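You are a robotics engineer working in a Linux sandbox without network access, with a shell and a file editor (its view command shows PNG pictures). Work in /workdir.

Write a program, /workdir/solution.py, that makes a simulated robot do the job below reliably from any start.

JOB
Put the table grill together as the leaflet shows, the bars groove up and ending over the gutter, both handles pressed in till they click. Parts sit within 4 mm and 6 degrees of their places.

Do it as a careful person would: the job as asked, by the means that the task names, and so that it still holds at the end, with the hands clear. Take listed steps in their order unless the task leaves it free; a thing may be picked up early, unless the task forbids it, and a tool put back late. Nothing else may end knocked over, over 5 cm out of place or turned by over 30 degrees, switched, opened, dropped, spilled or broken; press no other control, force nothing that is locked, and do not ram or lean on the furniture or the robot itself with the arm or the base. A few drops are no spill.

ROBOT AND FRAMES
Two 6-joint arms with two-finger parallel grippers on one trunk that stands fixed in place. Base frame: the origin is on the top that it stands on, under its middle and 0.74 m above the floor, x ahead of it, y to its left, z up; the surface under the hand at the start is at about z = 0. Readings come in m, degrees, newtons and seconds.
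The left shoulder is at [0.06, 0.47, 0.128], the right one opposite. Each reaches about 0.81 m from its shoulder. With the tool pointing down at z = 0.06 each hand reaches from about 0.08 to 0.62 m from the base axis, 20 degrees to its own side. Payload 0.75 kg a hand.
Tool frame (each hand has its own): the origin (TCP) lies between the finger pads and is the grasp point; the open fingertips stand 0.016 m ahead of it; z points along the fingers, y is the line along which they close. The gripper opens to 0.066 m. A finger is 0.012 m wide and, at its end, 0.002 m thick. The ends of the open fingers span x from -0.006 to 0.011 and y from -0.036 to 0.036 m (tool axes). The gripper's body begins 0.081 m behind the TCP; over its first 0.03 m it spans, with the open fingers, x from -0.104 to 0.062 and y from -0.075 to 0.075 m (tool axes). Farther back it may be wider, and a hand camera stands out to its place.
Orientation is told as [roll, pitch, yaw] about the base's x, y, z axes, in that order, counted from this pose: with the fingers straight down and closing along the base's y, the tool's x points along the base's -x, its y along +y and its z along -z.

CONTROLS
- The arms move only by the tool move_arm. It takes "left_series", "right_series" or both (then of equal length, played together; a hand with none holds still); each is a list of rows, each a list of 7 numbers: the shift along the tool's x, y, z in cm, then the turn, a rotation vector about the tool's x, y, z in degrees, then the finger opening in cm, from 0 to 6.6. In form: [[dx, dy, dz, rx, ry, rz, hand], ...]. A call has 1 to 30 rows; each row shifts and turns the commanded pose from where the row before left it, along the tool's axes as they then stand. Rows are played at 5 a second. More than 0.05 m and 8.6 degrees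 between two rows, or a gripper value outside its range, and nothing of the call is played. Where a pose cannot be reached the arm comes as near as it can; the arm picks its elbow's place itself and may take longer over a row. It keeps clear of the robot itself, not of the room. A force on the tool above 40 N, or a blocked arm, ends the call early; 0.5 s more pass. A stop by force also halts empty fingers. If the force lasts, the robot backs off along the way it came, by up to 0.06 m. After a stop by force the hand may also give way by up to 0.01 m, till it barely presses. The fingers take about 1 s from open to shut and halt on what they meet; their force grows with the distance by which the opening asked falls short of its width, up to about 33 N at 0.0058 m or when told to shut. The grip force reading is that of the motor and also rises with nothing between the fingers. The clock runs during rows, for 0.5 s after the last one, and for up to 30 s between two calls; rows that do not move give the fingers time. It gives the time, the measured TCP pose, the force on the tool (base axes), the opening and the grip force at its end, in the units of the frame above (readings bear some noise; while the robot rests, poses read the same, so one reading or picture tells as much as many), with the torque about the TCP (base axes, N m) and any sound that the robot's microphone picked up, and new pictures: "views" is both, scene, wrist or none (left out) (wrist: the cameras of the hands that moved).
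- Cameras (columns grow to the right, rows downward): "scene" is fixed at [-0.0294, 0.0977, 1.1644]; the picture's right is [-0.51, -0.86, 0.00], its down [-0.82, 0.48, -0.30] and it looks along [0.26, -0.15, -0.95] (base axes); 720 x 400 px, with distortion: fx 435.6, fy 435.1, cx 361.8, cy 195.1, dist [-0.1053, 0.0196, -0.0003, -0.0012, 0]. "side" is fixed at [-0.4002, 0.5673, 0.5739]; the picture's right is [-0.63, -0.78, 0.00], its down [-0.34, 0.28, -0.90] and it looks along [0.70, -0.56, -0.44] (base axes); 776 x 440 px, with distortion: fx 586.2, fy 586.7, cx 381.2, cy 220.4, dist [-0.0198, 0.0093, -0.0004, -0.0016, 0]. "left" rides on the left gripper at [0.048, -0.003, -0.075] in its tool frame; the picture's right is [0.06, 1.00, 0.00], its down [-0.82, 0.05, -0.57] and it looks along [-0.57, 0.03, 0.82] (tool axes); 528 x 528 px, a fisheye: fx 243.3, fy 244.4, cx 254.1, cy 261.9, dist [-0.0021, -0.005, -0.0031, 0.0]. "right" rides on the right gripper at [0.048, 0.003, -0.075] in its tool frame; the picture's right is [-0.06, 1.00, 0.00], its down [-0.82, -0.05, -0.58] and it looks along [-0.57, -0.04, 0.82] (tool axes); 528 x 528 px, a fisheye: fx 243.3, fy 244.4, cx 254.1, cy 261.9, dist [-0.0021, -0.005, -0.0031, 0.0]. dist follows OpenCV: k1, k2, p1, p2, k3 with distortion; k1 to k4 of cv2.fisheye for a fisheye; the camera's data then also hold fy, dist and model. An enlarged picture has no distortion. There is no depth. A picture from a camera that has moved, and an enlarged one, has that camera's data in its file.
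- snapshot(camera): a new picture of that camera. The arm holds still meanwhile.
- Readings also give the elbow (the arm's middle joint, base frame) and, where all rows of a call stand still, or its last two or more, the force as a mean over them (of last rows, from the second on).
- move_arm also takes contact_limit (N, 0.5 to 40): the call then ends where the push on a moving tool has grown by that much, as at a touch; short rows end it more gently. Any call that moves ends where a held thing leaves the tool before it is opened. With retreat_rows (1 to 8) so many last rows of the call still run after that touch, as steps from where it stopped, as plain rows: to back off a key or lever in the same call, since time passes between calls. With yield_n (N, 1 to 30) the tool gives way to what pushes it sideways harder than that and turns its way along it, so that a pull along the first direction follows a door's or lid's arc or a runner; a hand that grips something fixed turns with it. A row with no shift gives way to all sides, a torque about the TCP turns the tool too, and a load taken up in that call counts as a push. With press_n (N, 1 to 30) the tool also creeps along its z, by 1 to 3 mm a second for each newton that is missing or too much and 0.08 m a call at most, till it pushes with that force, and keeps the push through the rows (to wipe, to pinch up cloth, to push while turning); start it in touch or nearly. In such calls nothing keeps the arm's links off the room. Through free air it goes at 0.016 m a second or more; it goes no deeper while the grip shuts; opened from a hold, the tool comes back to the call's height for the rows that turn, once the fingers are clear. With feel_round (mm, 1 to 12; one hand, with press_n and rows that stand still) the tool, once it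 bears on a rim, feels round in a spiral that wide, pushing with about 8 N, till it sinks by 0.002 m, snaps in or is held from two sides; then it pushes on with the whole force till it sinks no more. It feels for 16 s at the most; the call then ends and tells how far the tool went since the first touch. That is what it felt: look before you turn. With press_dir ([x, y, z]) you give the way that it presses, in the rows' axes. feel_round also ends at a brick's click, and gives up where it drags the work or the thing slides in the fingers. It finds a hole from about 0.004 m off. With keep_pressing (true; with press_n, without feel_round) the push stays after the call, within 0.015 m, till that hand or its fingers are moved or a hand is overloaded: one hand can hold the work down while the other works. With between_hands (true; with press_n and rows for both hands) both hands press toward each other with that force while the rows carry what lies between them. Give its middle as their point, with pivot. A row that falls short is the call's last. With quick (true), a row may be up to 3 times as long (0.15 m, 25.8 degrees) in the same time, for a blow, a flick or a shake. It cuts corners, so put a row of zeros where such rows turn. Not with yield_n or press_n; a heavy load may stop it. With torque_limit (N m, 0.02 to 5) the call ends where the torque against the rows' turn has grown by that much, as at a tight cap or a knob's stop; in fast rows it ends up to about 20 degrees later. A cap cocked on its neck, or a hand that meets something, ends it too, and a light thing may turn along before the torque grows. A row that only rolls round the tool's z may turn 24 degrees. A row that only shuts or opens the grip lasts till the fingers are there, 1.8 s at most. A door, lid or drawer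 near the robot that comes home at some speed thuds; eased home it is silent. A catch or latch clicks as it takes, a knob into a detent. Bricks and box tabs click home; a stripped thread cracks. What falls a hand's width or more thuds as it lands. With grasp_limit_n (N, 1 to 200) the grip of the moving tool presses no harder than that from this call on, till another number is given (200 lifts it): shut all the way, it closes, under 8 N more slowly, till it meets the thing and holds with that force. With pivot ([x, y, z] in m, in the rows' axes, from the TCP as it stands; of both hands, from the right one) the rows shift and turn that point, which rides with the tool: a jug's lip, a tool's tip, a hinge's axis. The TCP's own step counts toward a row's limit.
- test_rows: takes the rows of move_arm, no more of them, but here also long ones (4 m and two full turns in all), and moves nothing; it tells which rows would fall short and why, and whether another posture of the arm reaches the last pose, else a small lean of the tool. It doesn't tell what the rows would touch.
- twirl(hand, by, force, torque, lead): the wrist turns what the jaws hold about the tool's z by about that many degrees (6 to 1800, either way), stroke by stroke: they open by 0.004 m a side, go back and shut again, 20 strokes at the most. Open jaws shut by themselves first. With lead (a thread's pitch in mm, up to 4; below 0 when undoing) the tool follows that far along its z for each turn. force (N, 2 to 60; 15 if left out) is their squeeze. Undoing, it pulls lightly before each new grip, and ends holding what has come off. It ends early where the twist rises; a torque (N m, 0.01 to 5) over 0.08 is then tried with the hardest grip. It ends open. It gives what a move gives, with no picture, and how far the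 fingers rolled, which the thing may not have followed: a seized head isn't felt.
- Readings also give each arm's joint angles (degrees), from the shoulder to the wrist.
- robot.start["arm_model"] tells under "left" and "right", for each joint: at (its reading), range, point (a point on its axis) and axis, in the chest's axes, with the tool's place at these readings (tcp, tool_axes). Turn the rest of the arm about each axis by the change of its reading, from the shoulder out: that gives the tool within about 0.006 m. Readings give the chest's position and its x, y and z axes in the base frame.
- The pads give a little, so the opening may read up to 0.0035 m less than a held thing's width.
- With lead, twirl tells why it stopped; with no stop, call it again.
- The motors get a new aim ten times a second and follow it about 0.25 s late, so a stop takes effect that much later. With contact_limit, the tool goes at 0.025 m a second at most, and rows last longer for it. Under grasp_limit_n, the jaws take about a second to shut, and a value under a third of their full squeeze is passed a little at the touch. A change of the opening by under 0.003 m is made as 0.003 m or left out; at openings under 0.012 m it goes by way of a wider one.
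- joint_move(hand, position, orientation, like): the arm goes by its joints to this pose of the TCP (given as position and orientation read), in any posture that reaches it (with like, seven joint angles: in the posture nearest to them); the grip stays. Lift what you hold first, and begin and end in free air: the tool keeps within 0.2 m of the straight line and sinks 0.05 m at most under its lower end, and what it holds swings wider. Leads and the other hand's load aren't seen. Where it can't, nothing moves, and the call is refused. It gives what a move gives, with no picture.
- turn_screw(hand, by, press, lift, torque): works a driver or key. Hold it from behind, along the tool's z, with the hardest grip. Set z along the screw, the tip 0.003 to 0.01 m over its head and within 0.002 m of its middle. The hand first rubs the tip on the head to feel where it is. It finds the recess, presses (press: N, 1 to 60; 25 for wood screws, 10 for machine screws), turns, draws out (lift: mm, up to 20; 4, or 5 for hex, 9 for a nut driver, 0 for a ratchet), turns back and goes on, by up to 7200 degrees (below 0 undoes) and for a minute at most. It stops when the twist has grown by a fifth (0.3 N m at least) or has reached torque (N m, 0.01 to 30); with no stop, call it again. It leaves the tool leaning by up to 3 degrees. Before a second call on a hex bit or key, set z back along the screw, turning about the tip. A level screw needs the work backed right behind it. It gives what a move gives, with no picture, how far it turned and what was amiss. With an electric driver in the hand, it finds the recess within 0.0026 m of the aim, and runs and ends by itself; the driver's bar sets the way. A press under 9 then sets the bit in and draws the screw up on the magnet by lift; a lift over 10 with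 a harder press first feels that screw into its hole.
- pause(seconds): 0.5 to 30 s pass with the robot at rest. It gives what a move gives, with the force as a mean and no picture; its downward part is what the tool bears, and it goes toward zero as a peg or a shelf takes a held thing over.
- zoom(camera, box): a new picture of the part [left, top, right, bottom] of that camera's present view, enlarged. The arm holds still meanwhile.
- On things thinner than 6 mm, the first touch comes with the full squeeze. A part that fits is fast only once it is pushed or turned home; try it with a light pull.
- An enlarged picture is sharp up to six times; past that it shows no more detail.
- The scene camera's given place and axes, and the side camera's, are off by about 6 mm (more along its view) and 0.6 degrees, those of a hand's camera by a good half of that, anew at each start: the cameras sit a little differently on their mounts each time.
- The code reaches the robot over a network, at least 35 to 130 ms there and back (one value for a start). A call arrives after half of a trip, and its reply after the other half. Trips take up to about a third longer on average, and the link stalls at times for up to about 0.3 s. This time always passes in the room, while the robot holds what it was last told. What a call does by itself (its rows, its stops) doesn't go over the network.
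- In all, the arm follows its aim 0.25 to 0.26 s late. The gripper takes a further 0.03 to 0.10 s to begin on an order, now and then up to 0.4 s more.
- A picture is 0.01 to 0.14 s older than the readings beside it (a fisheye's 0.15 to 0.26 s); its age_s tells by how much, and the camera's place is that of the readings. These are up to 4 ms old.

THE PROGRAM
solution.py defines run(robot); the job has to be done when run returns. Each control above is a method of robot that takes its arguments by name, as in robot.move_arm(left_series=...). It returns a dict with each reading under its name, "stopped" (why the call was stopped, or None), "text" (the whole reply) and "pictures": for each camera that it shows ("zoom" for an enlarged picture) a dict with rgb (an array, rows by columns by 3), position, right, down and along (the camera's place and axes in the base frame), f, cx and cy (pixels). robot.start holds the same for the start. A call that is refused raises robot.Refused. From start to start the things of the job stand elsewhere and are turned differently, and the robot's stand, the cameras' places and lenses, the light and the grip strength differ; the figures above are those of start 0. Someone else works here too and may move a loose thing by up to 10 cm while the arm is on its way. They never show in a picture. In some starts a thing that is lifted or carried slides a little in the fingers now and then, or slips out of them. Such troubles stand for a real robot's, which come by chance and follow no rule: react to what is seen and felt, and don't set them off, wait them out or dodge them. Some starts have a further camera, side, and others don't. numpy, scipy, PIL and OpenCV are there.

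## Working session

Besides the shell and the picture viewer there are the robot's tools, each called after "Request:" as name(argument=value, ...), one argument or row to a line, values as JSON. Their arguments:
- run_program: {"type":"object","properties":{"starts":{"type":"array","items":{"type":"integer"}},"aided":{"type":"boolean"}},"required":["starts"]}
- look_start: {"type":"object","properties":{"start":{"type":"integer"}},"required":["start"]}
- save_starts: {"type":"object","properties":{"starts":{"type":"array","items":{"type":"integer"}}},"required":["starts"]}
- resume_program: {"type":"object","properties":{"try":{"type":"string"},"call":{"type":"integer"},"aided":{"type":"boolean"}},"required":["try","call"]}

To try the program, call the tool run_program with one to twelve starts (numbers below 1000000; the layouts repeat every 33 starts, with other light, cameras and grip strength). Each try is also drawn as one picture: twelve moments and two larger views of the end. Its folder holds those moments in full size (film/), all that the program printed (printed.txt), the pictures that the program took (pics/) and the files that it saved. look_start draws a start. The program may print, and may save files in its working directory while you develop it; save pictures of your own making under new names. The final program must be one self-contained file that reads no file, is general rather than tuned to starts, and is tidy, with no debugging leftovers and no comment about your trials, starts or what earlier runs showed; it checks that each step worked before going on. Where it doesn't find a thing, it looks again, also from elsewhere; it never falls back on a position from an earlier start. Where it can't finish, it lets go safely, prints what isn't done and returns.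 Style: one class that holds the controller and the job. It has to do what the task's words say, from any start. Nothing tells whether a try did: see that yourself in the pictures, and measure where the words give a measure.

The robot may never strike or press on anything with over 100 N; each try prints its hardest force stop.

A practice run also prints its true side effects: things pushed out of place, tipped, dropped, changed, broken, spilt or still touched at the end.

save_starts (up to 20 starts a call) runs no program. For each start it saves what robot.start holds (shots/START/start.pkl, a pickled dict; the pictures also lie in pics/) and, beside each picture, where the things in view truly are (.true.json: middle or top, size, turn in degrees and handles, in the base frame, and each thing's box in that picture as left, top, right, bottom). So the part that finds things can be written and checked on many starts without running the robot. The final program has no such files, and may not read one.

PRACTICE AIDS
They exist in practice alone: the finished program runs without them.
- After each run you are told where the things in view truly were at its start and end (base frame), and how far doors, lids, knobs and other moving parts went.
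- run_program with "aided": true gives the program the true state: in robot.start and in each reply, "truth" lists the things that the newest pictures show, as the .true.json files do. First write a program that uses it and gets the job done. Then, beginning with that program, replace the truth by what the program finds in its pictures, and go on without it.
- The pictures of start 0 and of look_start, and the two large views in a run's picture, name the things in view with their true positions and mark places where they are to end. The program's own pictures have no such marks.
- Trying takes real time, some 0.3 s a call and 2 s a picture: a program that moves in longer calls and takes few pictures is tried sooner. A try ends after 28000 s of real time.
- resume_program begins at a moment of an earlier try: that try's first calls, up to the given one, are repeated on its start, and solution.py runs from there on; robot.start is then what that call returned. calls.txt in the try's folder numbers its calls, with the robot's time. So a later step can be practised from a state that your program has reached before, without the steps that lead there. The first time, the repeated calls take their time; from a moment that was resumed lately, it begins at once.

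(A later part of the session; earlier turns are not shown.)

```bash
cd /workdir && sed -n 1,400p src/f_job.py
```

```text
# ---------------------------------------------------------------- the controller and the job

# How far each joint trails its aim, and the torque (N m) with which it answers a further radian.
FRICTION = np.array([0.3, 0.65, 0.46, 0.22, 0.18, 0.35]) * DEG
STIFFNESS = np.array([100, 300, 220, 75, 100, 30])
CAMERA_NOISE = spread(0.4, 0.12)
WIDE_OPEN = 0.066
STAND_OFF = 0.055
TABLE = (np.array([0.03, -0.68]), np.array([0.78, 0.72]))
# Costs in planning, and the merit of taking first a thing that has been moved.
CRAMPED, HAND_OVER, PUT_DOWN, UNSETTLED = 5.0, 6.0, 18.0, 30.0
# The number of troubles after which a step is given up.
PATIENCE = 12


class Trouble(Exception):
    """Something did not go as planned."""


class Lost(Trouble):
    """A thing is not where it was thought to be."""


def backed(T, distance=STAND_OFF):
    return T @ pose([0, 0, -distance])


def raised(T, height):
    return pose(UP * height) @ T


def among(thing, things):
    return any(thing is other for other in things)


def number_of(kind, things):
    return sum(thing.kind == kind for thing in things)


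class GrillBuilder:
    """Finds the parts, calibrates both arms on the firebox and builds the grill step by step."""

    def __init__(self, robot):
        self.robot, self.rng = robot, np.random.default_rng(0)
        self.hands = [self.make_hand("left", 0), self.make_hand("right", 18)]
        self.furniture = [(MAST, np.eye(4))] + [(FOOT, pose(h.arm.shoulder * [1, 1, 0])) for h in self.hands]
        self.things, self.placed, self.phantoms, self.snags, self.firebox = [], {}, [], [], None
        self.scene_error, self.first_views, self.cameras = np.eye(4), [], collections.deque(maxlen=30)
        self.clicked, self.fallen, self.failures = False, [], 0
        deviations = np.r_[np.array([1.2, 1.2, 1.2, 3, 3, 3]) * DEG, [4 * MM] * 3, [0.6 * DEG] * 3,
                           [4 * MM] * 3, [0.7 * DEG] * 3]
        self.covariance = np.diag(np.r_[deviations, deviations, [1e-5] * 6] ** 2)

    def make_hand(self, name, first):
        """An arm's state, its grip and its calibration, whose errors begin at `first` in the covariance."""
        start = self.robot.start
        arm, T, lens = arm_geometry(start, name), read_pose(start, name), make_view(start["pictures"][name])
        return Record(name=name, arm=arm, side=np.sign(arm.shoulder[1]), lens=lens,
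                      q=inverse(arm, T)[0], lag=np.zeros(6), force=np.zeros(3), inverted=False,
                      opening=WIDE_OPEN, gap=WIDE_OPEN, load=None, hold=None, width=0.0,
                      offsets=np.zeros(6), base=np.eye(4), eye=inv(T) @ lens.T,
                      span=slice(first, first + 18), anchors=0)

    def other(self, hand):
        return self.hands[hand is self.hands[0]]

    # ------------------------------------------------------------ where everything is

    def tool(self, hand, q=None):
        return hand.base @ forward(hand.arm, hand.q if q is None else q)[0]

    def joints_for(self, hand, T):
        return inverse(hand.arm, inv(hand.base) @ T)

    def note(self, reply):
        """Takes in the readings. The joints trail their aims by `lag`."""
        self.clicked |= bool(re.search(r"heard.*(snap|click)", reply["text"]))
        for hand in self.hands:
            q = inverse(hand.arm, read_pose(reply, hand.name))[0] + hand.offsets
            hand.q, hand.lag = q, hand.lag + hand.q - q
            hand.gap, angles = reply[hand.name + "_finger_gap"], np.array(reply[hand.name + "_joint angles"])[JOINTS]
            hand.inverted = angles[2] * DEG < ELBOW_SET_OFF or angles[4] < 0
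            hand.force = np.array(reply.get(hand.name + "_mean force", reply[hand.name + "_ft_force"]))
            if hand.load:
                hand.load.T = self.tool(hand) @ hand.hold

    def solids(self, *without):
        return [(SHAPES[t.kind], t.T) for t in self.things if not among(t, without)]

    def arm_solids(self, hand, q=None):
        q = hand.q if q is None else q
        return gripper_solids(self.tool(hand, q), hand.gap) + link_solids(hand.arm, q)

    def nearest_hand(self, T):
        return min(self.hands, key=lambda hand: norm(T[:3, 3] - hand.arm.shoulder))

    def loose(self, kind):
        return [t for t in self.things if t.kind == kind and not among(t, self.placed.values())]

    def forget(self, thing):
        self.things = [t for t in self.things if t is not thing]

    def rooms(self, hand, q, gap=0.0):
        """How far the arm and its load stay from the table and from each other thing, at the joint angles q."""
        T = self.tool(hand, q)
        spheres = [gripper_spheres(T, max(hand.gap, hand.opening, gap)), forearm_spheres(hand.arm, q)]
        if hand.load:
            spheres.append(shape_spheres(SHAPES[hand.load.kind], T @ hand.hold))
        spheres = np.concatenate(spheres, -2)
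        solids = self.solids(hand.load) + self.furniture + self.arm_solids(self.other(hand))
        return np.concatenate([clearances(spheres, solids), height_of(spheres)[..., None]], -1)

    # ------------------------------------------------------------ moving

    def send(self, hand, aims):
        """Leads the joints' aims from the first of these through the others, never near a straight elbow or wrist."""
        aims = [aims[0], *np.clip(aims[1:], *(hand.arm.limits + [-5 * DEG, 5 * DEG]).T)]
        rows = rows_through(forward(hand.arm, np.array(aims) - hand.offsets)[0], hand.opening)
        for first in range(0, len(rows), 30):
            reply = self.robot.move_arm(**{hand.name + "_series": rows[first:first + 30]})
            if reply["stopped"]:
                break
        hand.lag, was_inverted = aims[-1] - hand.q, hand.inverted
        self.note(reply)
        if reply["stopped"]:
            hand.lag = np.zeros(6)
        for each in self.hands:
            if each.load and each.gap < max(each.width - 0.006, 0.4 * each.width):
                self.fallen, each.load = [each.load], None
                self.forget(self.fallen[0])
                raise Lost(f"the {self.fallen[0].kind} has slipped out of the fingers")
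        if reply["stopped"] or hand.inverted > was_inverted:
            raise Trouble(reply["stopped"] or "the arm has changed its posture")

    def play(self, hand, path, still=0, unload=False):
        """Runs through joint angles, aiming past each by the joints' friction. To unload is to give up a push."""
        q, lag = hand.q, np.clip(hand.lag, -FRICTION, FRICTION)
        aims, run = [q + (hand.lag if unload else lag)], np.zeros(6)
        for target in path:
            moves, way = np.abs(target - q) > 0.08 * DEG, np.sign(target - q)
            run = np.where(moves, (way * run > 0) * run + target - q, run)
            q, lag = np.where(moves, target, q), np.where(moves, way * np.maximum(way * lag, 0.85 * FRICTION), lag)
            aims.append(q + lag)
        self.send(hand, aims + aims[-1:] * still)
        hand.lag = np.where(np.abs(run) > 3 * DEG, np.sign(run) * FRICTION, hand.lag)

    def bear_down(self, hand, force):
        """With the fingertips on something, aims the joints so far past it that they push straight down so hard."""
        T, axes, points = forward(hand.arm, hand.q)
        torques = np.cross(axes, T[:3, 3] + 16 * MM * T[:3, 2] - points) @ (hand.force - force * UP)
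        self.send(hand, [hand.q + hand.lag + share * torques / STIFFNESS for share in [0, 0.4] + [0.8] * 5])

    def follow(self, hand, corners, stride, **options):
        """Goes along a line through joint angles, easing in and out, with rows no longer than stride."""
        dense = np.vstack([np.linspace(a, b, 12, endpoint=False) for a, b in zip([hand.q, *corners], corners)]
                          + [corners[-1]])
        T = forward(hand.arm, dense)[0]
        length = np.r_[0, np.cumsum(separation(T[1:], T[:-1], 0.28) + 1e-9)]
        calls = int(length[-1] / (20 * stride)) + 1
        for k in range(calls):
            count = int(length[-1] / calls / stride) + 2
            paces = np.minimum(np.minimum(np.arange(1, count + 3), np.arange(count + 2, 0, -1)), 3)
            marks = (k + np.cumsum(paces) / paces.sum()) * length[-1] / calls
            self.play(hand, np.column_stack([np.interp(marks, length, angles) for angles in dense.T]), **options)

    def glide(self, hand, T, stride=0.012, **options):
        """Goes straight to the tool pose T."""
        start = self.tool(hand)
        twist = twist_between(start, T)
        q, slack = self.joints_for(hand, np.array([nudged(start, twist * u) for u in np.linspace(0.2, 1, 5)]))
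        if slack.min() < -6 * DEG:
            raise Trouble("out of reach")
        self.follow(hand, q, stride, **options)

    def settle(self, hand, T, tolerance=1.0 * MM, tries=3):
        """Corrects what the soft joints left over, sideways more finely than along the fingers."""
        pushed = np.zeros(3)
        for _ in range(tries):
            miss = twist_between(self.tool(hand), T)
            pushed += miss[:3]
            if norm(miss * [1, 1, 0.4, 0.04, 0.04, 0.08]) < tolerance:
                break
            if norm(pushed) > 0.012 and norm(hand.force) > 14:
                raise Trouble("the hand is held back")
            if norm(miss * [1, 1, 1, 0.2, 0.2, 0.2]) > 0.015:
                self.glide(hand, T)
            else:
                self.play(hand, [hand.q + 0.85 * (self.joints_for(hand, T)[0] - hand.q)])

    def route(self, hand, goal, tries=700):
        """Corners of a way to the joint angles `goal` that soon gains room from everything, and keeps it.

        Branches are grown from both ends, upward first, till two of them can be joined.
        """
        ends = self.tool(hand, np.array([hand.q, goal]))
        given = np.minimum(self.rooms(hand, np.array([hand.q, goal])), 0.031)[:, None] - 0.003
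        least_slack, slope, most = min(self.joints_for(hand, ends)[1].min(), 0) - DEG, 0.35, 0.028

        def is_free(a, b):
            path = np.linspace(a, b, int(np.abs(b - a).max() / 0.04) + 3)
            T = self.tool(hand, path)
            again, slack = self.joints_for(hand, T)
            need = np.minimum((given + slope * separation(ends[:, None], T, 0.1)[..., None]).min(0), most)
            return (slack.min() > least_slack and np.abs(again - path).max() < 0.01
                    and all((self.rooms(hand, path[::-k]) >= need[::-k]).all() for k in (5, 1)))

        if is_free(hand.q, goal):
            return [goal]
        trees, lift = ([[hand.q]], [[goal]]), np.array([0, -1, 0, 0, 0.4, 0])
        for k in range(tries):
            slope, most = (slope, most) if k < 250 else (0.12, 0.02)
            own, others = trees[k % 2], trees[1 - k % 2]
            branch = own[self.rng.integers(len(own)) if k > 3 else 0]
            size = (0.12, 0.3)[k // 2] if k < 4 else self.rng.choice([0.06, 0.15, 0.4])
            branch = branch + [branch[-1] + size * (lift if k < 4 else 0.6 * lift + self.rng.normal(size=6))]
            if not is_free(*branch[-2:]):
                continue
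            own.append(branch)
            for other in sorted(others, key=lambda way: len(way) + norm(way[-1] - branch[-1]))[:3]:
                if is_free(branch[-1], other[-1]):
                    way = (branch + other[::-1])[::-1 if k % 2 else 1]
                    for n in range(len(way) - 2, 0, -1):
                        if is_free(way[n - 1], way[n + 1]):
                            del way[n]
                    return way[1:]
        raise Trouble("no free way")

    def travel(self, hand, T, still=0):
        self.follow(hand, self.route(hand, self.joints_for(hand, T)[0]), 0.028 if hand.load else 0.034, still=still)

    def retire(self, hand, out_of_sight=False):
        """Takes the arm out of the other's way, or right out of the scene camera's view of the table."""
        place, yaw = ((-0.02, 0.8, 0.25), 100) if out_of_sight else ((0.33, 0.5, 0.3), 0)
        T = pose(np.array(place) * [1, hand.side, 1], about(2, hand.side * yaw * DEG) @ DOWN_AXES)
        if norm((self.tool(hand) - T)[:3, 3]) > 0.03:
            self.travel(hand, T)

    def unbend(self, hand):
        """Brings an arm whose elbow or wrist has gone over to the other side back into the usual posture."""
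        T = pose([0.33, 0.4 * hand.side, 0.33], DOWN_AXES)
        like = np.insert(inverse(hand.arm, T)[0] * hand.arm.signs / DEG, 2, 0)
        self.note(self.robot.joint_move(hand=hand.name, position=T[:3, 3].tolist(), orientation=[0, 0, 0],
                                        like=like.tolist()))
        hand.lag = np.zeros(6)

    def open_to(self, hand, opening):
        hand.opening = float(np.clip(opening, 0.012, WIDE_OPEN))
        if abs(hand.gap - hand.opening) > 0.002:
            self.play(hand, [], still=2)

    # ------------------------------------------------------------ looking

    def sight(self, hand, view, q, subject):
        """What a picture from this hand's camera at q can show of the subject."""
        hands = gripper_solids(self.tool(hand, q), hand.gap) + self.arm_solids(self.other(hand))
        solids = [(shape, T) for shape, T in self.solids(subject) if norm((T - subject.T)[:2, 3]) < 0.3]
        return Record(view=view, camera=self.tool(hand, q) @ hand.eye, doubt=None, hands=hands, blockers=hands + solids)

    def sensitivity(self, hand, q):
        """How the firebox's apparent pose, seen at q, hangs on the calibration; and that pose's covariance."""
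        T, axes, points = forward(hand.arm, q)
        camera, spot = hand.base @ T @ hand.eye, self.firebox.T[:3, 3]
        H, from_camera = np.zeros((6, 42)), lever(spot - camera[:3, 3])
        H[:, 36:] = np.eye(6)
        H[:, hand.span] = -np.hstack([np.vstack([np.cross(axes, spot - points).T, axes.T]),
                                      lever(spot - hand.arm.shoulder), from_camera @ np.kron(np.eye(2), T[:3, :3])])
        return H, H @ self.covariance @ H.T + from_camera @ CAMERA_NOISE @ from_camera.T

    def loosen_firebox(self, shift_mm, turn_deg):
        """Allows that the firebox may have moved by about so much."""
        self.covariance[36:, 36:] += spread((shift_mm, shift_mm, 0), (0, 0, turn_deg))

    def anchor(self, hand, view):
        """Improves the calibration by the firebox in a new picture. Gives the camera's pose, or None."""
        H, S = self.sensitivity(hand, hand.q)
        sight = self.sight(hand, view, hand.q, self.firebox)
        doubt = np.sqrt(np.trace(S[:3, :3]))
        fit = fit_pose([sight], SHAPES["firebox"], self.firebox.T, S, tries=300 if doubt > 0.006 else 32)
        if fit.count < 60 or min(fit.support, fit.firmness) < 0.45:
            return None
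        hand.anchors += 1
        gain = self.covariance @ H.T @ inv(S)
        change = gain @ twist_between(self.firebox.T, fit.T)
        self.covariance -= gain @ (S - inv(inv(S) + fit.information)) @ gain.T
        moved = nudged(self.firebox.T, change[36:]) @ inv(self.firebox.T)
        for thing in (self.firebox, *self.placed.values()):
            thing.T = moved @ thing.T
        for camera in self.cameras:
            camera[:] = moved @ camera
        for each in self.hands:
            joints, base, eye = change[each.span].reshape(3, 6)
            each.offsets, each.q, each.eye = each.offsets + joints, each.q + joints, nudged(each.eye, eye)
            each.base = nudged(pose(each.arm.shoulder), base) @ pose(-each.arm.shoulder) @ each.base
        return self.firebox.T @ inv(fit.T) @ sight.camera

    def look(self, hand, subject, closely=True):
        """Takes a picture from where the hand is, enlarged if the subject is small in it."""
        view = make_view(self.robot.snapshot(camera=hand.name)["pictures"][hand.name])
        camera = self.firebox and self.anchor(hand, view)
        sight = self.sight(hand, view, hand.q, subject)
        sight.anchored, sight.wide = camera is not None, view
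        sight.camera, sight.doubt = (camera, CAMERA_NOISE) if sight.anchored else (sight.camera, 6 * CAMERA_NOISE)
        self.cameras += [camera] * sight.anchored
        points = apply(inv(sight.camera) @ subject.T, SHAPES[subject.kind].corners)
        pixels = project(view, points)
        size = max(np.ptp(pixels, axis=0).max() * 1.3, 0.2 * view.f[0] / norm(points.mean(0)))
        corners = (pixels.min(0) + pixels.max(0)) / 2 + np.array([[-0.5], [0.5]]) * size
        if closely and size < 300 and in_view(view, corners.mean(0), 90):
            area = np.clip(corners, 0, view.size).astype(int).ravel().tolist()
            sight.view = make_view(self.robot.zoom(camera=hand.name, box=area)["pictures"]["zoom"])
        return sight

    def telling(self, sight, subject):
        """What a sight would tell about the subject's pose, as an information matrix."""
        mid, half = seen_pieces(sight, SHAPES[subject.kind], subject.T)
        if len(mid) < 8:
            return np.zeros((6, 6))
        *_, jacobian, weight = edge_motion(sight.view, sight.camera, mid, half, subject.T[:3, 3])
        from_camera = lever(subject.T[:3, 3] - sight.camera[:3, 3])
        edges = (jacobian.T * weight) @ jacobian / 6 + 1e-6 * np.eye(6)
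        return inv(inv(edges) + from_camera @ CAMERA_NOISE @ from_camera.T)

    def go_and_look(self, hand, subject, earlier=(), distances=(0.16, 0.26), lowest=35, margin=0.03):
        """Goes to the free place from which a picture adds most to what is known of the subject, and takes it."""
        count, rng = 1500, self.rng
        far = rng.uniform(*distances, count) + 0.2 * (rng.random(count) < 0.3) * rng.random(count)
        aim = (about(2, rng.uniform(0, 2 * np.pi, count))
               @ about(1, np.arccos(rng.uniform(-1, -np.sin(lowest * DEG), count))))
        cameras = pose(middle_of(subject.kind, subject.T) - far[:, None] * aim[..., 2],
                       aim @ about(2, rng.uniform(0, 2 * np.pi, count)) @ about(0, -rng.uniform(0.15, 0.5, count)))
        q, slack = self.joints_for(hand, cameras @ inv(hand.eye))
        cost = 0.35 * np.abs(q - hand.q).max(1) + 8 * np.maximum(far - distances[1], 0)
        order = [k for k in np.argsort(cost + 0.8 * rng.random(count)) if slack[k] > 3 * DEG][:90]
        order = [k for k, room in zip(order, self.rooms(hand, q[order], WIDE_OPEN) if order else ())
                 if room.min() > margin][:20]
        prior = inv(inv(spread(5, 5)) + sum(self.telling(sight, subject) for sight in earlier))
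        merits = []
        for k in order:
            doubt = self.sensitivity(hand, q[k])[1] if subject is self.firebox else prior
            told = self.telling(self.sight(hand, hand.lens, q[k], subject), subject)
            merits.append(np.linalg.slogdet(np.eye(6) + doubt @ told)[1] / 2 - cost[k])
        for best in np.argsort(merits)[::-1][:4]:
            try:
                way = self.route(hand, q[order[best]], 60)
            except Trouble:
                continue
            self.follow(hand, way, 0.034, still=2)
            self.open_to(hand, WIDE_OPEN)
            return self.look(hand, subject, closely=subject is not self.firebox)
        raise Trouble(f"no place to see the {subject.kind} from")

    def scan(self):
        """A chart of the table from the scene camera, with both arms out of the way: the whole, then enlarged parts."""
        for hand in self.hands:
            self.retire(hand, out_of_sight=True)
        views = [make_view(self.robot.snapshot(camera="scene")["pictures"]["scene"])]
        whole = views[0]
        grid = np.stack(np.meshgrid(*(np.arange(a, b, 0.02) for a, b in zip(*TABLE)), [0.0]), -1).reshape(-1, 3)
        pixels = project(whole, apply(inv(whole.T), grid))
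        pixels = pixels[in_view(whole, pixels, 0)]
        size = whole.size / np.clip(whole.T[2, 3] / whole.f[0] / 0.0008, 2, 6)

        def starts(values, axis):
            count = int(max(0, np.ceil((np.ptp(values) - size[axis]) / (size[axis] - 8)))) + 1
            return np.linspace(values.min(), values.max() - size[axis], count).clip(0, whole.size[axis] - size[axis])

        for y in starts(pixels[:, 1], 1):
            for x in starts(pixels[np.abs(pixels[:, 1] - y - size[1] / 2) < size[1] / 2 + 3, 0], 0):
                area = [int(x), int(y), int(x + size[0]), int(y + size[1])]
                views.append(make_view(self.robot.zoom(camera="scene", box=area)["pictures"]["zoom"]))
        for view in views:
            view.T = self.scene_error @ view.T
        chart = make_chart(views, *TABLE)
        if self.first_views:
            earlier = [Record(**vars(first) | {"T": view.T}) for first, view in zip(self.first_views, views)]
            chart.vacant = unchanged(chart, make_chart(earlier, *TABLE)) * uncovered(chart, self.things)
        return chart

    def take_stock(self, kind):
        """Finds anew everything that is not built in, and searches on where a part of this kind is missing."""
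        steady = self.placed and self.sight_firebox()
        chart = self.scan()
        leaflet = [t for t in self.things if t.kind == "leaflet"]
        seen = [] if steady else survey(chart, {"firebox": 1}, leaflet)
        if not steady:
            self.adopt((seen or self.look_around("firebox"))[0].T)
        known = (leaflet or find_leaflet(chart, self.firebox)) + [self.firebox, *self.placed.values()]
        found = self.list_things(chart, known, kind)
        self.first_views = self.first_views or chart.views
        if not steady:
            self.calibrate()
        if seen:
            errors = [level(self.firebox.T) @ spin(z=z) @ inv(level(seen[0].T)) for z in (0, 180)]
            error = max(errors, key=np.trace)
            self.scene_error = error @ self.scene_error
            for thing in found:
                thing.T = error @ thing.T
        if number_of(kind, self.things) < STOCK[kind]:
            self.seek(kind, chart, [t for t in found if not among(t, self.things)])
        if number_of(kind, self.things) >= STOCK[kind] and self.placed:
```

```bash
cd /workdir && sed -n 400,780p src/f_job.py
```

```text
        if number_of(kind, self.things) >= STOCK[kind] and self.placed:
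            self.check_grill()

    def list_things(self, chart, known, kind):
        """Renews the list of things from a chart. Gives the finds, with the weak new ones of this kind left unlisted.

        A thing that was listed before stays where too few of its kind are clearly seen now.
        """
        found = survey(chart, {each: count - number_of(each, known) for each, count in STOCK.items()}, known)
        found = [t for t in found if not any(alike(t, phantom) for phantom in self.phantoms)]
        for thing in found:
            before = next((t for t in self.things if alike(t, thing)), None)
            thing.merit = before.merit if before else UNSETTLED * bool(self.things)
        listed = [t for t in found if t.kind != kind or t.merit < UNSETTLED / 3 or t.score > 0.55]
        clear = known + [t for t in listed if t.score > 0.6]
        missed = [t for t in self.things if number_of(t.kind, clear) < STOCK.get(t.kind, 0) and not among(t, known)
                  and not any(alike(t, f, 0.03) or (f.kind == t.kind and near_by(t, f, 0.005)) for f in listed)]
        self.things = known + listed + missed
        return found

    def adopt(self, T):
        """Takes this for the pose of the firebox, with all that is built into it."""
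        self.firebox = self.firebox or Record(kind="firebox")
        self.firebox.T = level(T)
        for thing in self.placed.values():
            thing.T = self.firebox.T @ thing.within
        self.loosen_firebox(12, 1.5)

    def calibrate(self):
        """Learns each arm's errors, and the firebox's place and which way round it stands, from pictures of it."""
        lead = 0.0
        for hand in self.hands:
            self.retire(hand)
            good, bad, needed = 0, 0, max(8 - hand.anchors, 2)
            while good < needed and bad < good + 5:
                distances, margin = ((0.22, 0.34), 0.03) if good > 1 else ((0.3, 0.36), 0.039)
                sight = self.go_and_look(hand, self.firebox, (), distances, 40, margin)
                good, bad = good + sight.anchored, bad + (not sight.anchored)
                if sight.anchored:
                    right, wrong = (fit_pose([sight], SHAPES["firebox"], self.firebox.T @ spin(z=z), spread(1, 0.3), 8)
                                    for z in (0, 180))
                    lead += conviction(right) - conviction(wrong)
                if lead < -15:
                    self.adopt(self.firebox.T @ spin(z=180))
                    lead = -lead
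            self.retire(hand)
            if good < 0.6 * needed:
                raise Lost("the firebox is not where it was seen")

    def sight_firebox(self):
        """Two sights of the firebox, if it still stands about where it stood."""
        sights = []
        for hand in self.hands * 2:
            if len(sights) < 2:
                self.retire(self.other(hand))
                self.loosen_firebox(2, 0.7)
                sight = self.go_and_look(hand, self.firebox, (), (0.22, 0.32), 45)
                sights += [sight] * sight.anchored
        return sights

    def check_grill(self):
        """Looks over the parts that are built in. Those that are seen to have left their seats count as loose again."""
        sights = self.sight_firebox()
        if not sights:
            raise Lost("the firebox is not where it was")
        for step in reversed(STEPS):
            thing = self.placed.get(step.name)
            if not thing or any(t.kind in COVERS.get(step.kind, ()) for t in self.placed.values()):
                continue
            wide = [Record(**vars(sight) | {"blockers": sight.hands + self.solids(thing)}) for sight in sights]
            if self.is_astray(wide, step, thing) and not (step.kind == "handle" and thing.home):
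                hand, closer = self.nearest_hand(thing.T), []
                self.retire(self.other(hand))
                for _ in range(2):
                    closer.append(self.go_and_look(hand, thing, closer))
                if self.is_astray(closer, step, thing):
                    thing.merit = UNSETTLED
                    del self.placed[step.name]

    def is_astray(self, sights, step, thing):
        """Whether the sights show that a part has left its seat."""
        fit = fit_near(sights, thing.kind, self.firebox.T @ thing.within, 2)
        distance, angle = mismatch(thing.kind, fit.T, self.firebox.T @ step.seat)
        return fit.count > 12 and (min(fit.support, fit.firmness) < 0.42 or distance > 3.3 * MM or angle > 5 * DEG)

    def close_charts(self):
        """Charts from the hand cameras, one after the other: where something fell, then all over the table."""
        spots = [thing.T[:2, 3] for thing in self.fallen]
        spots += itertools.product((0.42, 0.2), (0.12, -0.12, 0.36, -0.36))
        for spot in np.array(spots):
            target = Record(kind="cup", T=pose([*spot, 0.03]))
            hand = self.nearest_hand(target.T)
            self.retire(self.other(hand))
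            with contextlib.suppress(Trouble):
                sight = self.go_and_look(hand, target, (), (0.3, 0.36), 55)
                sight.wide.T = sight.camera
                yield make_chart([sight.wide], spot - 0.22, spot + 0.22)

    def look_around(self, kind):
        for chart in self.close_charts():
            if found := survey(chart, {kind: 1}, []):
                return found
        raise Lost(f"the {kind} is not to be seen")

    def seek(self, kind, chart, doubtful):
        """Looks for a part that may have fallen onto other things, till a closer look bears out one of the finds."""
        for count, chart in enumerate(itertools.chain([chart], self.close_charts())):
            finds = strays(chart, kind, self.things)[:6]
            finds.sort(key=lambda find: 0.2 * sum(alike(find, phantom) for phantom in self.phantoms) - find.score)
            others = [t for t in doubtful if not any(alike(t, find) for find in finds[:3])]
            for thing in finds[:1] if count else finds[:3] + others:
                thing.merit = UNSETTLED
                self.things.append(thing)
                try:
                    return self.inspect(self.nearest_hand(thing.T), thing)
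                except Trouble:
                    self.forget(thing)

    def refit(self, thing, sights):
        """The best fit of a loose thing to the sights, over the ways that it may lie."""
        def fitted(poses, shift, turn, tries):
            fits = [fit_pose(sights, SHAPES[kind], T, spread(shift, turn, T[:3, :3]), tries) for T in poses]
            for fit in fits:
                fit.firmness -= 24 * np.clip(unrest(kind, fit.T[None], solids)[0] - 0.003, 0, 0.015)
                fit.firmness -= 1.5 * max(0.2 - grip_colouring(sights, fit.T), 0) if kind == "handle" else 0
            return [fit for fit in fits if apply(fit.T, SHAPES[kind].corners)[:, 2].min() > -0.009
                    and not any(alike(Record(kind=kind, T=fit.T), t, 0.01) for t in others)]

        def leaning(T, roll):
            return leanings(kind, T @ middle @ spin(x=roll) @ inv(middle), eye, solids)

        kind, solids, others = thing.kind, self.solids(thing), [t for t in self.things if t is not thing]
        eye, middle = thing.T[:3, 3] + UP if thing.eye is None else thing.eye, pose(middle_of(kind, np.eye(4)))
        fits = [Record(T=thing.T, support=0, firmness=0, count=1000, each=np.zeros(len(sights)))]
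        fits += fitted(rolled(kind, thing.T, eye), 5, (9, 5, 5) if kind == "handle" else (5, 1.5, 2), 48)
        best = max(fits, key=conviction)
        if min(*best.each[-2:], best.firmness + 0.05) < 0.55 or thing.merit > UNSETTLED / 3 or self.failures:
            for roll in range(0, 180 if kind == "brick" else 360, 30):
                fits += fitted(leaning(thing.T, roll)[:3], 7, (12, 4, 3), 16)
            best = max(fits, key=conviction)
            if best.support + best.firmness < 1.2:
                for T, side, roll in itertools.product((thing.T, best.T), (-30, -15, 15, 30), (0, 90, 180, 270)):
                    fits += fitted(leaning(shifted(T, level(T)[:3, 1] * side * MM), roll)[:1], 7, (20, 4, 4), 16)
                best = max(fits, key=conviction)
            best = max([best] + fitted([best.T], 4, (8, 2, 2), 48), key=conviction)
        if best.firmness < 0.66:
            best = max([best] + fitted(slid(best.T), 2.5, 2, 16), key=conviction)
        if kind == "handle":
            poses = [best.T @ spin(x=roll) for roll in (-30, -15, 0, 15, 30, 150, 165, 180, 195, 210)]
            best = max([best] + fitted(poses, 1.5, (7, 2, 2), 16), key=conviction)
        return best

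    def inspect(self, hand, thing):
        """Measures a loose thing and its neighbours from two sides."""
        self.retire(self.other(hand))
        sights, grill = [], [(SHAPES[t.kind], t.T) for t in (self.firebox, *self.placed.values())]
        while True:
            sight = self.go_and_look(hand, thing, sights)
            sight.colour = beside_table(np.log(sight.wide.image), sight.wide.image.max(-1) > 24)
            explain(sight, grill)
            sights.append(sight)
            if len(sights) < 2:
                continue
            fit = self.refit(thing, sights)
            quality = (fit.support + fit.firmness) / 2
            merit = min(quality, fit.firmness + 0.05)
            if min(merit, *fit.each[-2:]) > 0.5 or (len(sights) == 4 and merit > 0.46):
                break
            if min(quality, fit.each[-1]) < 0.35 or len(sights) == 4:
                self.phantoms.append(Record(kind=thing.kind, T=thing.T))
                self.forget(thing)
                raise Lost(f"the {thing.kind} is not where it was seen")
        thing.T, thing.eye = fit.T, None
        for near in self.things:
            loose = near.kind != "leaflet" and not among(near, [thing, self.firebox, *self.placed.values()])
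            if loose and near_by(thing, near, 0.035):
                wide = [Record(view=s.wide, camera=s.camera, doubt=None, blockers=s.hands + self.solids(near))
                        for s in sights]
                fit = fit_pose(wide, SHAPES[near.kind], near.T, spread(4, (4, 1.5, 2), near.T[:3, :3]), 24)
                if fit.support > 0.5 and fit.count > 25:
                    near.T = fit.T

    def weigh_up(self, hand):
        """Measures how the part lies in the hand, with its own camera and the other hand's; gives the sights."""
        def fitted(hold, shift, turn, tries):
            roll = turn / 3 + (10 if thing.kind in ("handle", "pan") else 1)
            covariance = spread((shift, shift / 2, shift), (roll, turn, turn / 2), self.tool(hand)[:3, :3])
            return fit_pose(sights, SHAPES[thing.kind], self.tool(hand) @ hold, covariance, tries)

        thing, tips, sights = hand.load, pose([0, 0, 8 * MM]), []
        for attempt in range(3):
            own = self.sight(hand, hand.lens, hand.q, thing)
            sights.append(self.go_and_look(self.other(hand), thing, [own, *sights], (0.18, 0.28), lowest=0))
            if not attempt:
                sights.insert(0, self.look(hand, thing))
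            fit, rivals = fitted(hand.hold, 2.5, 3, 48), [fitted(hand.hold, 9, 14, 200)]
            if max(fit.support, rivals[0].support) < 0.55:
                rivals += [fitted(tips @ spin(y=y) @ inv(tips) @ hand.hold, 9, 8, 48) for y in range(-165, 181, 15)]
            fit = max([fit] + [rival for rival in rivals if rival.support > fit.support + 0.03], key=conviction)
            if min(fit.support, fit.each[-1]) > 0.5:
                thing.T, hand.hold = fit.T, inv(self.tool(hand)) @ fit.T
                return sights
        raise Lost(f"the {thing.kind} is not to be seen in the hand")

    # ------------------------------------------------------------ planning

    def rate(self, hand, tools, widths, solids, height=0.05):
        """The cost of holding something at each of the tool poses: above CRAMPED where the fingers must squeeze in."""
        slack = np.min([self.joints_for(hand, T)[1] for T in (tools, backed(tools), raised(tools, height))], axis=0)
        cost = np.full(len(tools), np.inf)
        usable = np.flatnonzero((slack > 2 * DEG) & (tools[:, 2, 2] < -0.4))
        if len(usable):
            spheres = gripper_spheres(tools[usable], widths[usable] + 0.006)
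            room = np.minimum(clearance(spheres, solids + self.furniture, 0.008), height_of(spheres) + 0.003)
            arm = clearance(forearm_spheres(hand.arm, self.joints_for(hand, tools[usable])[0]), solids + self.furniture)
            tight = ((0.008 - room) / 0.004) ** 2 + 10 * np.maximum(0.5 - room / MM, 0)
            cost[usable] = (np.where((room > -2.5 * MM) & (arm > 0.02), tight, np.inf)
                            + np.maximum(1 - slack[usable] / (15 * DEG), 0))
        return cost + sum(3 * (norm(tools[:, :3, 3] - snag, axis=1) < 0.025) for snag in self.snags)

    def picking_costs(self, hand, thing):
        """The cost of taking a thing up with each grasp. After failures, chance has a say in it."""
        grasps = grasps_of(thing.kind)
        chance = min(self.failures, 4) * self.rng.random(len(grasps.T))
        return grasps.cost + chance + self.rate(hand, thing.T @ grasps.T, grasps.width, self.solids(thing))

    def seating_costs(self, step, thing):
        """For each hand's name, the cost of building the part in with each grasp, whichever way round."""
        grasps, costs = grasps_of(step.kind), {}
        tools = self.firebox.T @ step.loose @ grasps.T
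        both = np.array([self.rate(hand, tools, grasps.width, self.solids(thing), step.hover) for hand in self.hands])
        unavoidable = np.clip(both.min() - 3, 0, 2.5 * CRAMPED)
        for hand, rated in zip(self.hands, both - unavoidable):
            least = np.full(len(grasps.T), np.inf)
            np.minimum.at(least, grasps.family, np.where(rated < CRAMPED, rated, np.inf))
            costs[hand.name] = step.care * (grasps.cost + least[grasps.family])
        return costs

    def meeting(self, giver, kind, held, taken):
        """A part's pose in the air that the giver reaches with the grasp `held`, and the other hand with `taken`."""
        count, taker = 4000, self.other(giver)
        parts = pose(self.rng.uniform([0.18, -0.2, 0.12], [0.5, 0.2, 0.34], (count, 3)),
                     Rotation.from_quat(self.rng.normal(size=(count, 4))).as_matrix())
        tools = parts[:, None] @ np.array([held, backed(held), taken, backed(taken)])
        (q, a), (p, b) = self.joints_for(giver, tools[:, :2]), self.joints_for(taker, tools[:, 2:])
        q, p, slack = q[:, 0], p[:, 0], np.minimum(a, b).min(1)
        stretch = np.max([norm(parts[:, :2, 3] - hand.arm.shoulder[:2], axis=1) for hand in self.hands], axis=0)
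        cost = (2 * np.maximum(tools[:, ::2, 2, 2], 0).sum(1) - 3 * np.minimum(slack, 0.3) + 5 * parts[:, 2, 3]
                + 0.2 * (np.abs(q[:, 3:]).sum(1) + np.abs(p[:, 3:]).sum(1))
                + 0.7 * (norm((parts - self.firebox.T)[:, :2, 3], axis=1) < 0.17) - 2 * (kind == "pan") * parts[:, 2, 2]
                + 12 * np.maximum(stretch - 0.63, 0))
        solids = self.solids(giver.load) + self.furniture
        for k in [k for k in np.argsort(cost) if slack[k] > 5 * DEG][:30]:
            spheres, part = gripper_spheres(tools[k], WIDE_OPEN), shape_spheres(SHAPES[kind], parts[k])
            arms = forearm_spheres(giver.arm, q[k]), forearm_spheres(taker.arm, p[k])
            every = np.vstack([*spheres, part, *arms])
            if (height_of(every) > 0.06 and clearance(every, solids) > 0.035
                    and clearance(np.vstack([*spheres[2:], arms[1], part]), link_solids(giver.arm, q[k])) > 0.02
                    and clearance(np.vstack([*spheres[:2], arms[0], part]), link_solids(taker.arm, p[k])) > 0.02):
                return parts[k]
        return None

    def relay(self, hand, kind, held, width, seating):
        """The cheapest hand-over from the grasp `held` that leads to the seat, at once or by handing back."""
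        grasps, onward = grasps_of(kind), seating[self.other(hand).name]
        for _ in range(2):
            options = np.argsort(onward)[:min(np.isfinite(onward).sum(), 600)]
            if len(options):
                costs = HAND_OVER + onward[options] + crowding(kind, held, width, options)
                for k in [k for k in np.argsort(costs) if np.isfinite(costs[k])][:5]:
                    place = self.meeting(hand, kind, held, grasps.T[options[k]])
                    if place is not None:
                        return Record(cost=costs[k], grasp=options[k], place=place)
            if "back" not in seating:
                seating["back"] = {}
            if hand.name not in seating["back"]:
                own, options = seating[hand.name], np.argsort(grasps.cost)[:900]
                back = np.full(len(own), np.inf)
                for k in [k for k in np.argsort(own) if np.isfinite(own[k])][:40:5]:
                    costs = own[k] + crowding(kind, grasps.T[k], grasps.width[k], options)
                    back[options] = np.minimum(back[options], costs)
                seating["back"][hand.name] = HAND_OVER + grasps.cost + back
            onward = seating["back"][hand.name]
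        return None

    def plan_pick(self, thing, step, hands):
        """The hand and grasp with which a thing gets to its seat most easily."""
        grasps, seating, plans = grasps_of(step.kind), self.seating_costs(step, thing), []
        picking = [(hand, self.picking_costs(hand, thing)) for hand in hands]
        for hand, costs in picking:
            direct = costs + seating[hand.name] - grasps.cost
            plans += [(direct.min(), hand, direct.argmin()), (costs.min() + PUT_DOWN, hand, costs.argmin())]
        for hand, costs in picking:
            order = np.argsort(costs)
            for k in order[np.unique(np.geomspace(1, max(np.isfinite(costs).sum(), 1), 14).astype(int)) - 1]:
                if costs[k] + HAND_OVER < min(plan[0] for plan in plans):
                    relay = self.relay(hand, step.kind, grasps.T[k], grasps.width[k], seating)
                    plans += [(costs[k] + relay.cost, hand, k)] if relay else []
        cost, hand, grasp = min(plans, key=lambda plan: plan[0])
        return Record(cost=cost, hand=hand, grasp=grasp)

    def choose(self, step):
        """The loose part that lies on the grill, or else is easiest to build in; and a hand to measure it with."""
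        loose = self.loose(step.kind)
        middles = [apply(inv(self.firebox.T), middle_of(t.kind, t.T)) for t in loose]
        on_grill = [t for t, (x, y, z) in zip(loose, middles) if abs(x) < 0.15 and -0.125 < y < 0.085 and z > 0.03]
        loose = on_grill or loose
        if not loose:
            raise Lost(f"no {step.kind} is to be seen")
        seating, grasps, options = self.seating_costs(step, loose[0]), grasps_of(step.kind), []
        for thing, hand in itertools.product(loose, self.hands):
            costs = self.picking_costs(hand, thing)
            cost = min((costs + seating[hand.name] - grasps.cost).min(),
                       costs.min() + HAND_OVER + min(seating[self.other(hand).name].min(), 2 * HAND_OVER),
                       100 + norm(thing.T[:3, 3] - hand.arm.shoulder))
            options.append((cost - thing.merit, thing, hand))
        return min(options, key=lambda option: option[0])[1:]

    def opening_for(self, T, width, solids):
        """The opening that leaves the fingers most room, between the part and what stands round it."""
        margins = np.array([1.7, 2.3, 3, 4, 5, 6, 8]) * MM
        room = clearance(gripper_spheres(np.tile(T, (len(margins), 1, 1)), width + 2 * margins), solids, 0.008)
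        merits = np.minimum(margins, room) + np.where(room > 1.5 * MM, 0.1, -0.5) * margins
        return width + 2 * margins[merits.argmax()]

    # ------------------------------------------------------------ handling

    def close_on(self, hand, thing, width):
        """Shuts the fingers and takes the thing as the hand's load, centred between them."""
        before, hand.opening = hand.opening, 0.0
        self.play(hand, [], still=3)
        if not width - 0.0045 < hand.gap < width + 0.003:
            self.open_to(hand, max(before, hand.gap + 0.01))
            raise Trouble(f"the fingers did not close on the {thing.kind} as they should")
        hand.load, hand.width, hand.hold = thing, width, inv(self.tool(hand)) @ thing.T

    def let_go(self, hand, opening):
        hand.load = None
        hand.opening = float(np.clip(opening, 0.012, WIDE_OPEN))
        self.play(hand, [], still=3)
        self.withdraw(hand)

    def withdraw(self, hand):
        """Draws the hand back or up, whichever touches least."""
        T = self.tool(hand)
        ends = np.array([backed(T), raised(backed(T, 0.03), 0.03), raised(T, STAND_OFF)])
        q, slack = self.joints_for(hand, T + np.array([0.1, 0.2, 0.35, 0.5, 0.75, 1])[:, None, None, None] * (ends - T))
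        by_shoulder = np.linspace(hand.q, [hand.q - [0, 0.1, 0, 0, 0, 0]], 7)[1:]
        ways = np.concatenate([q[:, slack[-1] > -2 * DEG], by_shoulder], 1)
        rooms = self.rooms(hand, ways)
        lost = np.maximum(np.minimum(self.rooms(hand, hand.q), 0.003) - rooms, 0).sum(-1)
        merit = (np.minimum(rooms.min(-1), 0.02) - 10 * lost).sum(0) - 0.001 * np.arange(ways.shape[1])
        self.follow(hand, ways[:, merit.argmax()], 0.01, still=2)

    def reach_for(self, hand, thing, grasp, solids):
        """Brings the open fingers round a thing, after a last look from close by."""
        grasps, shape = grasps_of(thing.kind), SHAPES[thing.kind]
        T = thing.T @ grasps.T[grasp]
        self.open_to(hand, self.opening_for(T, grasps.width[grasp], solids + [(shape, thing.T)]))
        self.travel(hand, backed(T), still=2)
        sight = self.look(hand, thing, closely=False)
        fit = fit_pose([sight], shape, thing.T, spread(1.5, 1))
        if fit.count > 15 and fit.support < 0.4:
            raise Lost(f"the {thing.kind} has gone")
        thing.T = fit.T
        T, floor = thing.T @ grasps.T[grasp], min(apply(thing.T, shape.corners)[:, 2].min(), 0.002)
        T = raised(T, np.clip(floor + 0.7 * MM - height_of(gripper_spheres(T, hand.opening)), 0, 0.003))
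        self.glide(hand, backed(T, 0.024))
        self.settle(hand, backed(T, 0.024), 1.3 * MM)
        free = hand.force
        self.glide(hand, T, 0.005)
        for _ in range(2):
            short = (T - self.tool(hand))[:3, 3] @ T[:3, 2]
            if (free - hand.force) @ T[:3, 2] > 14:
                if short > 0.004:
                    self.snags.append(T[:3, 3])
                    self.glide(hand, backed(T), 0.008, unload=True)
                    raise Trouble("the fingers land on something")
                T = backed(T, short)
                self.play(hand, [hand.q], unload=True)
            self.settle(hand, T, 1.3 * MM, 1)
```

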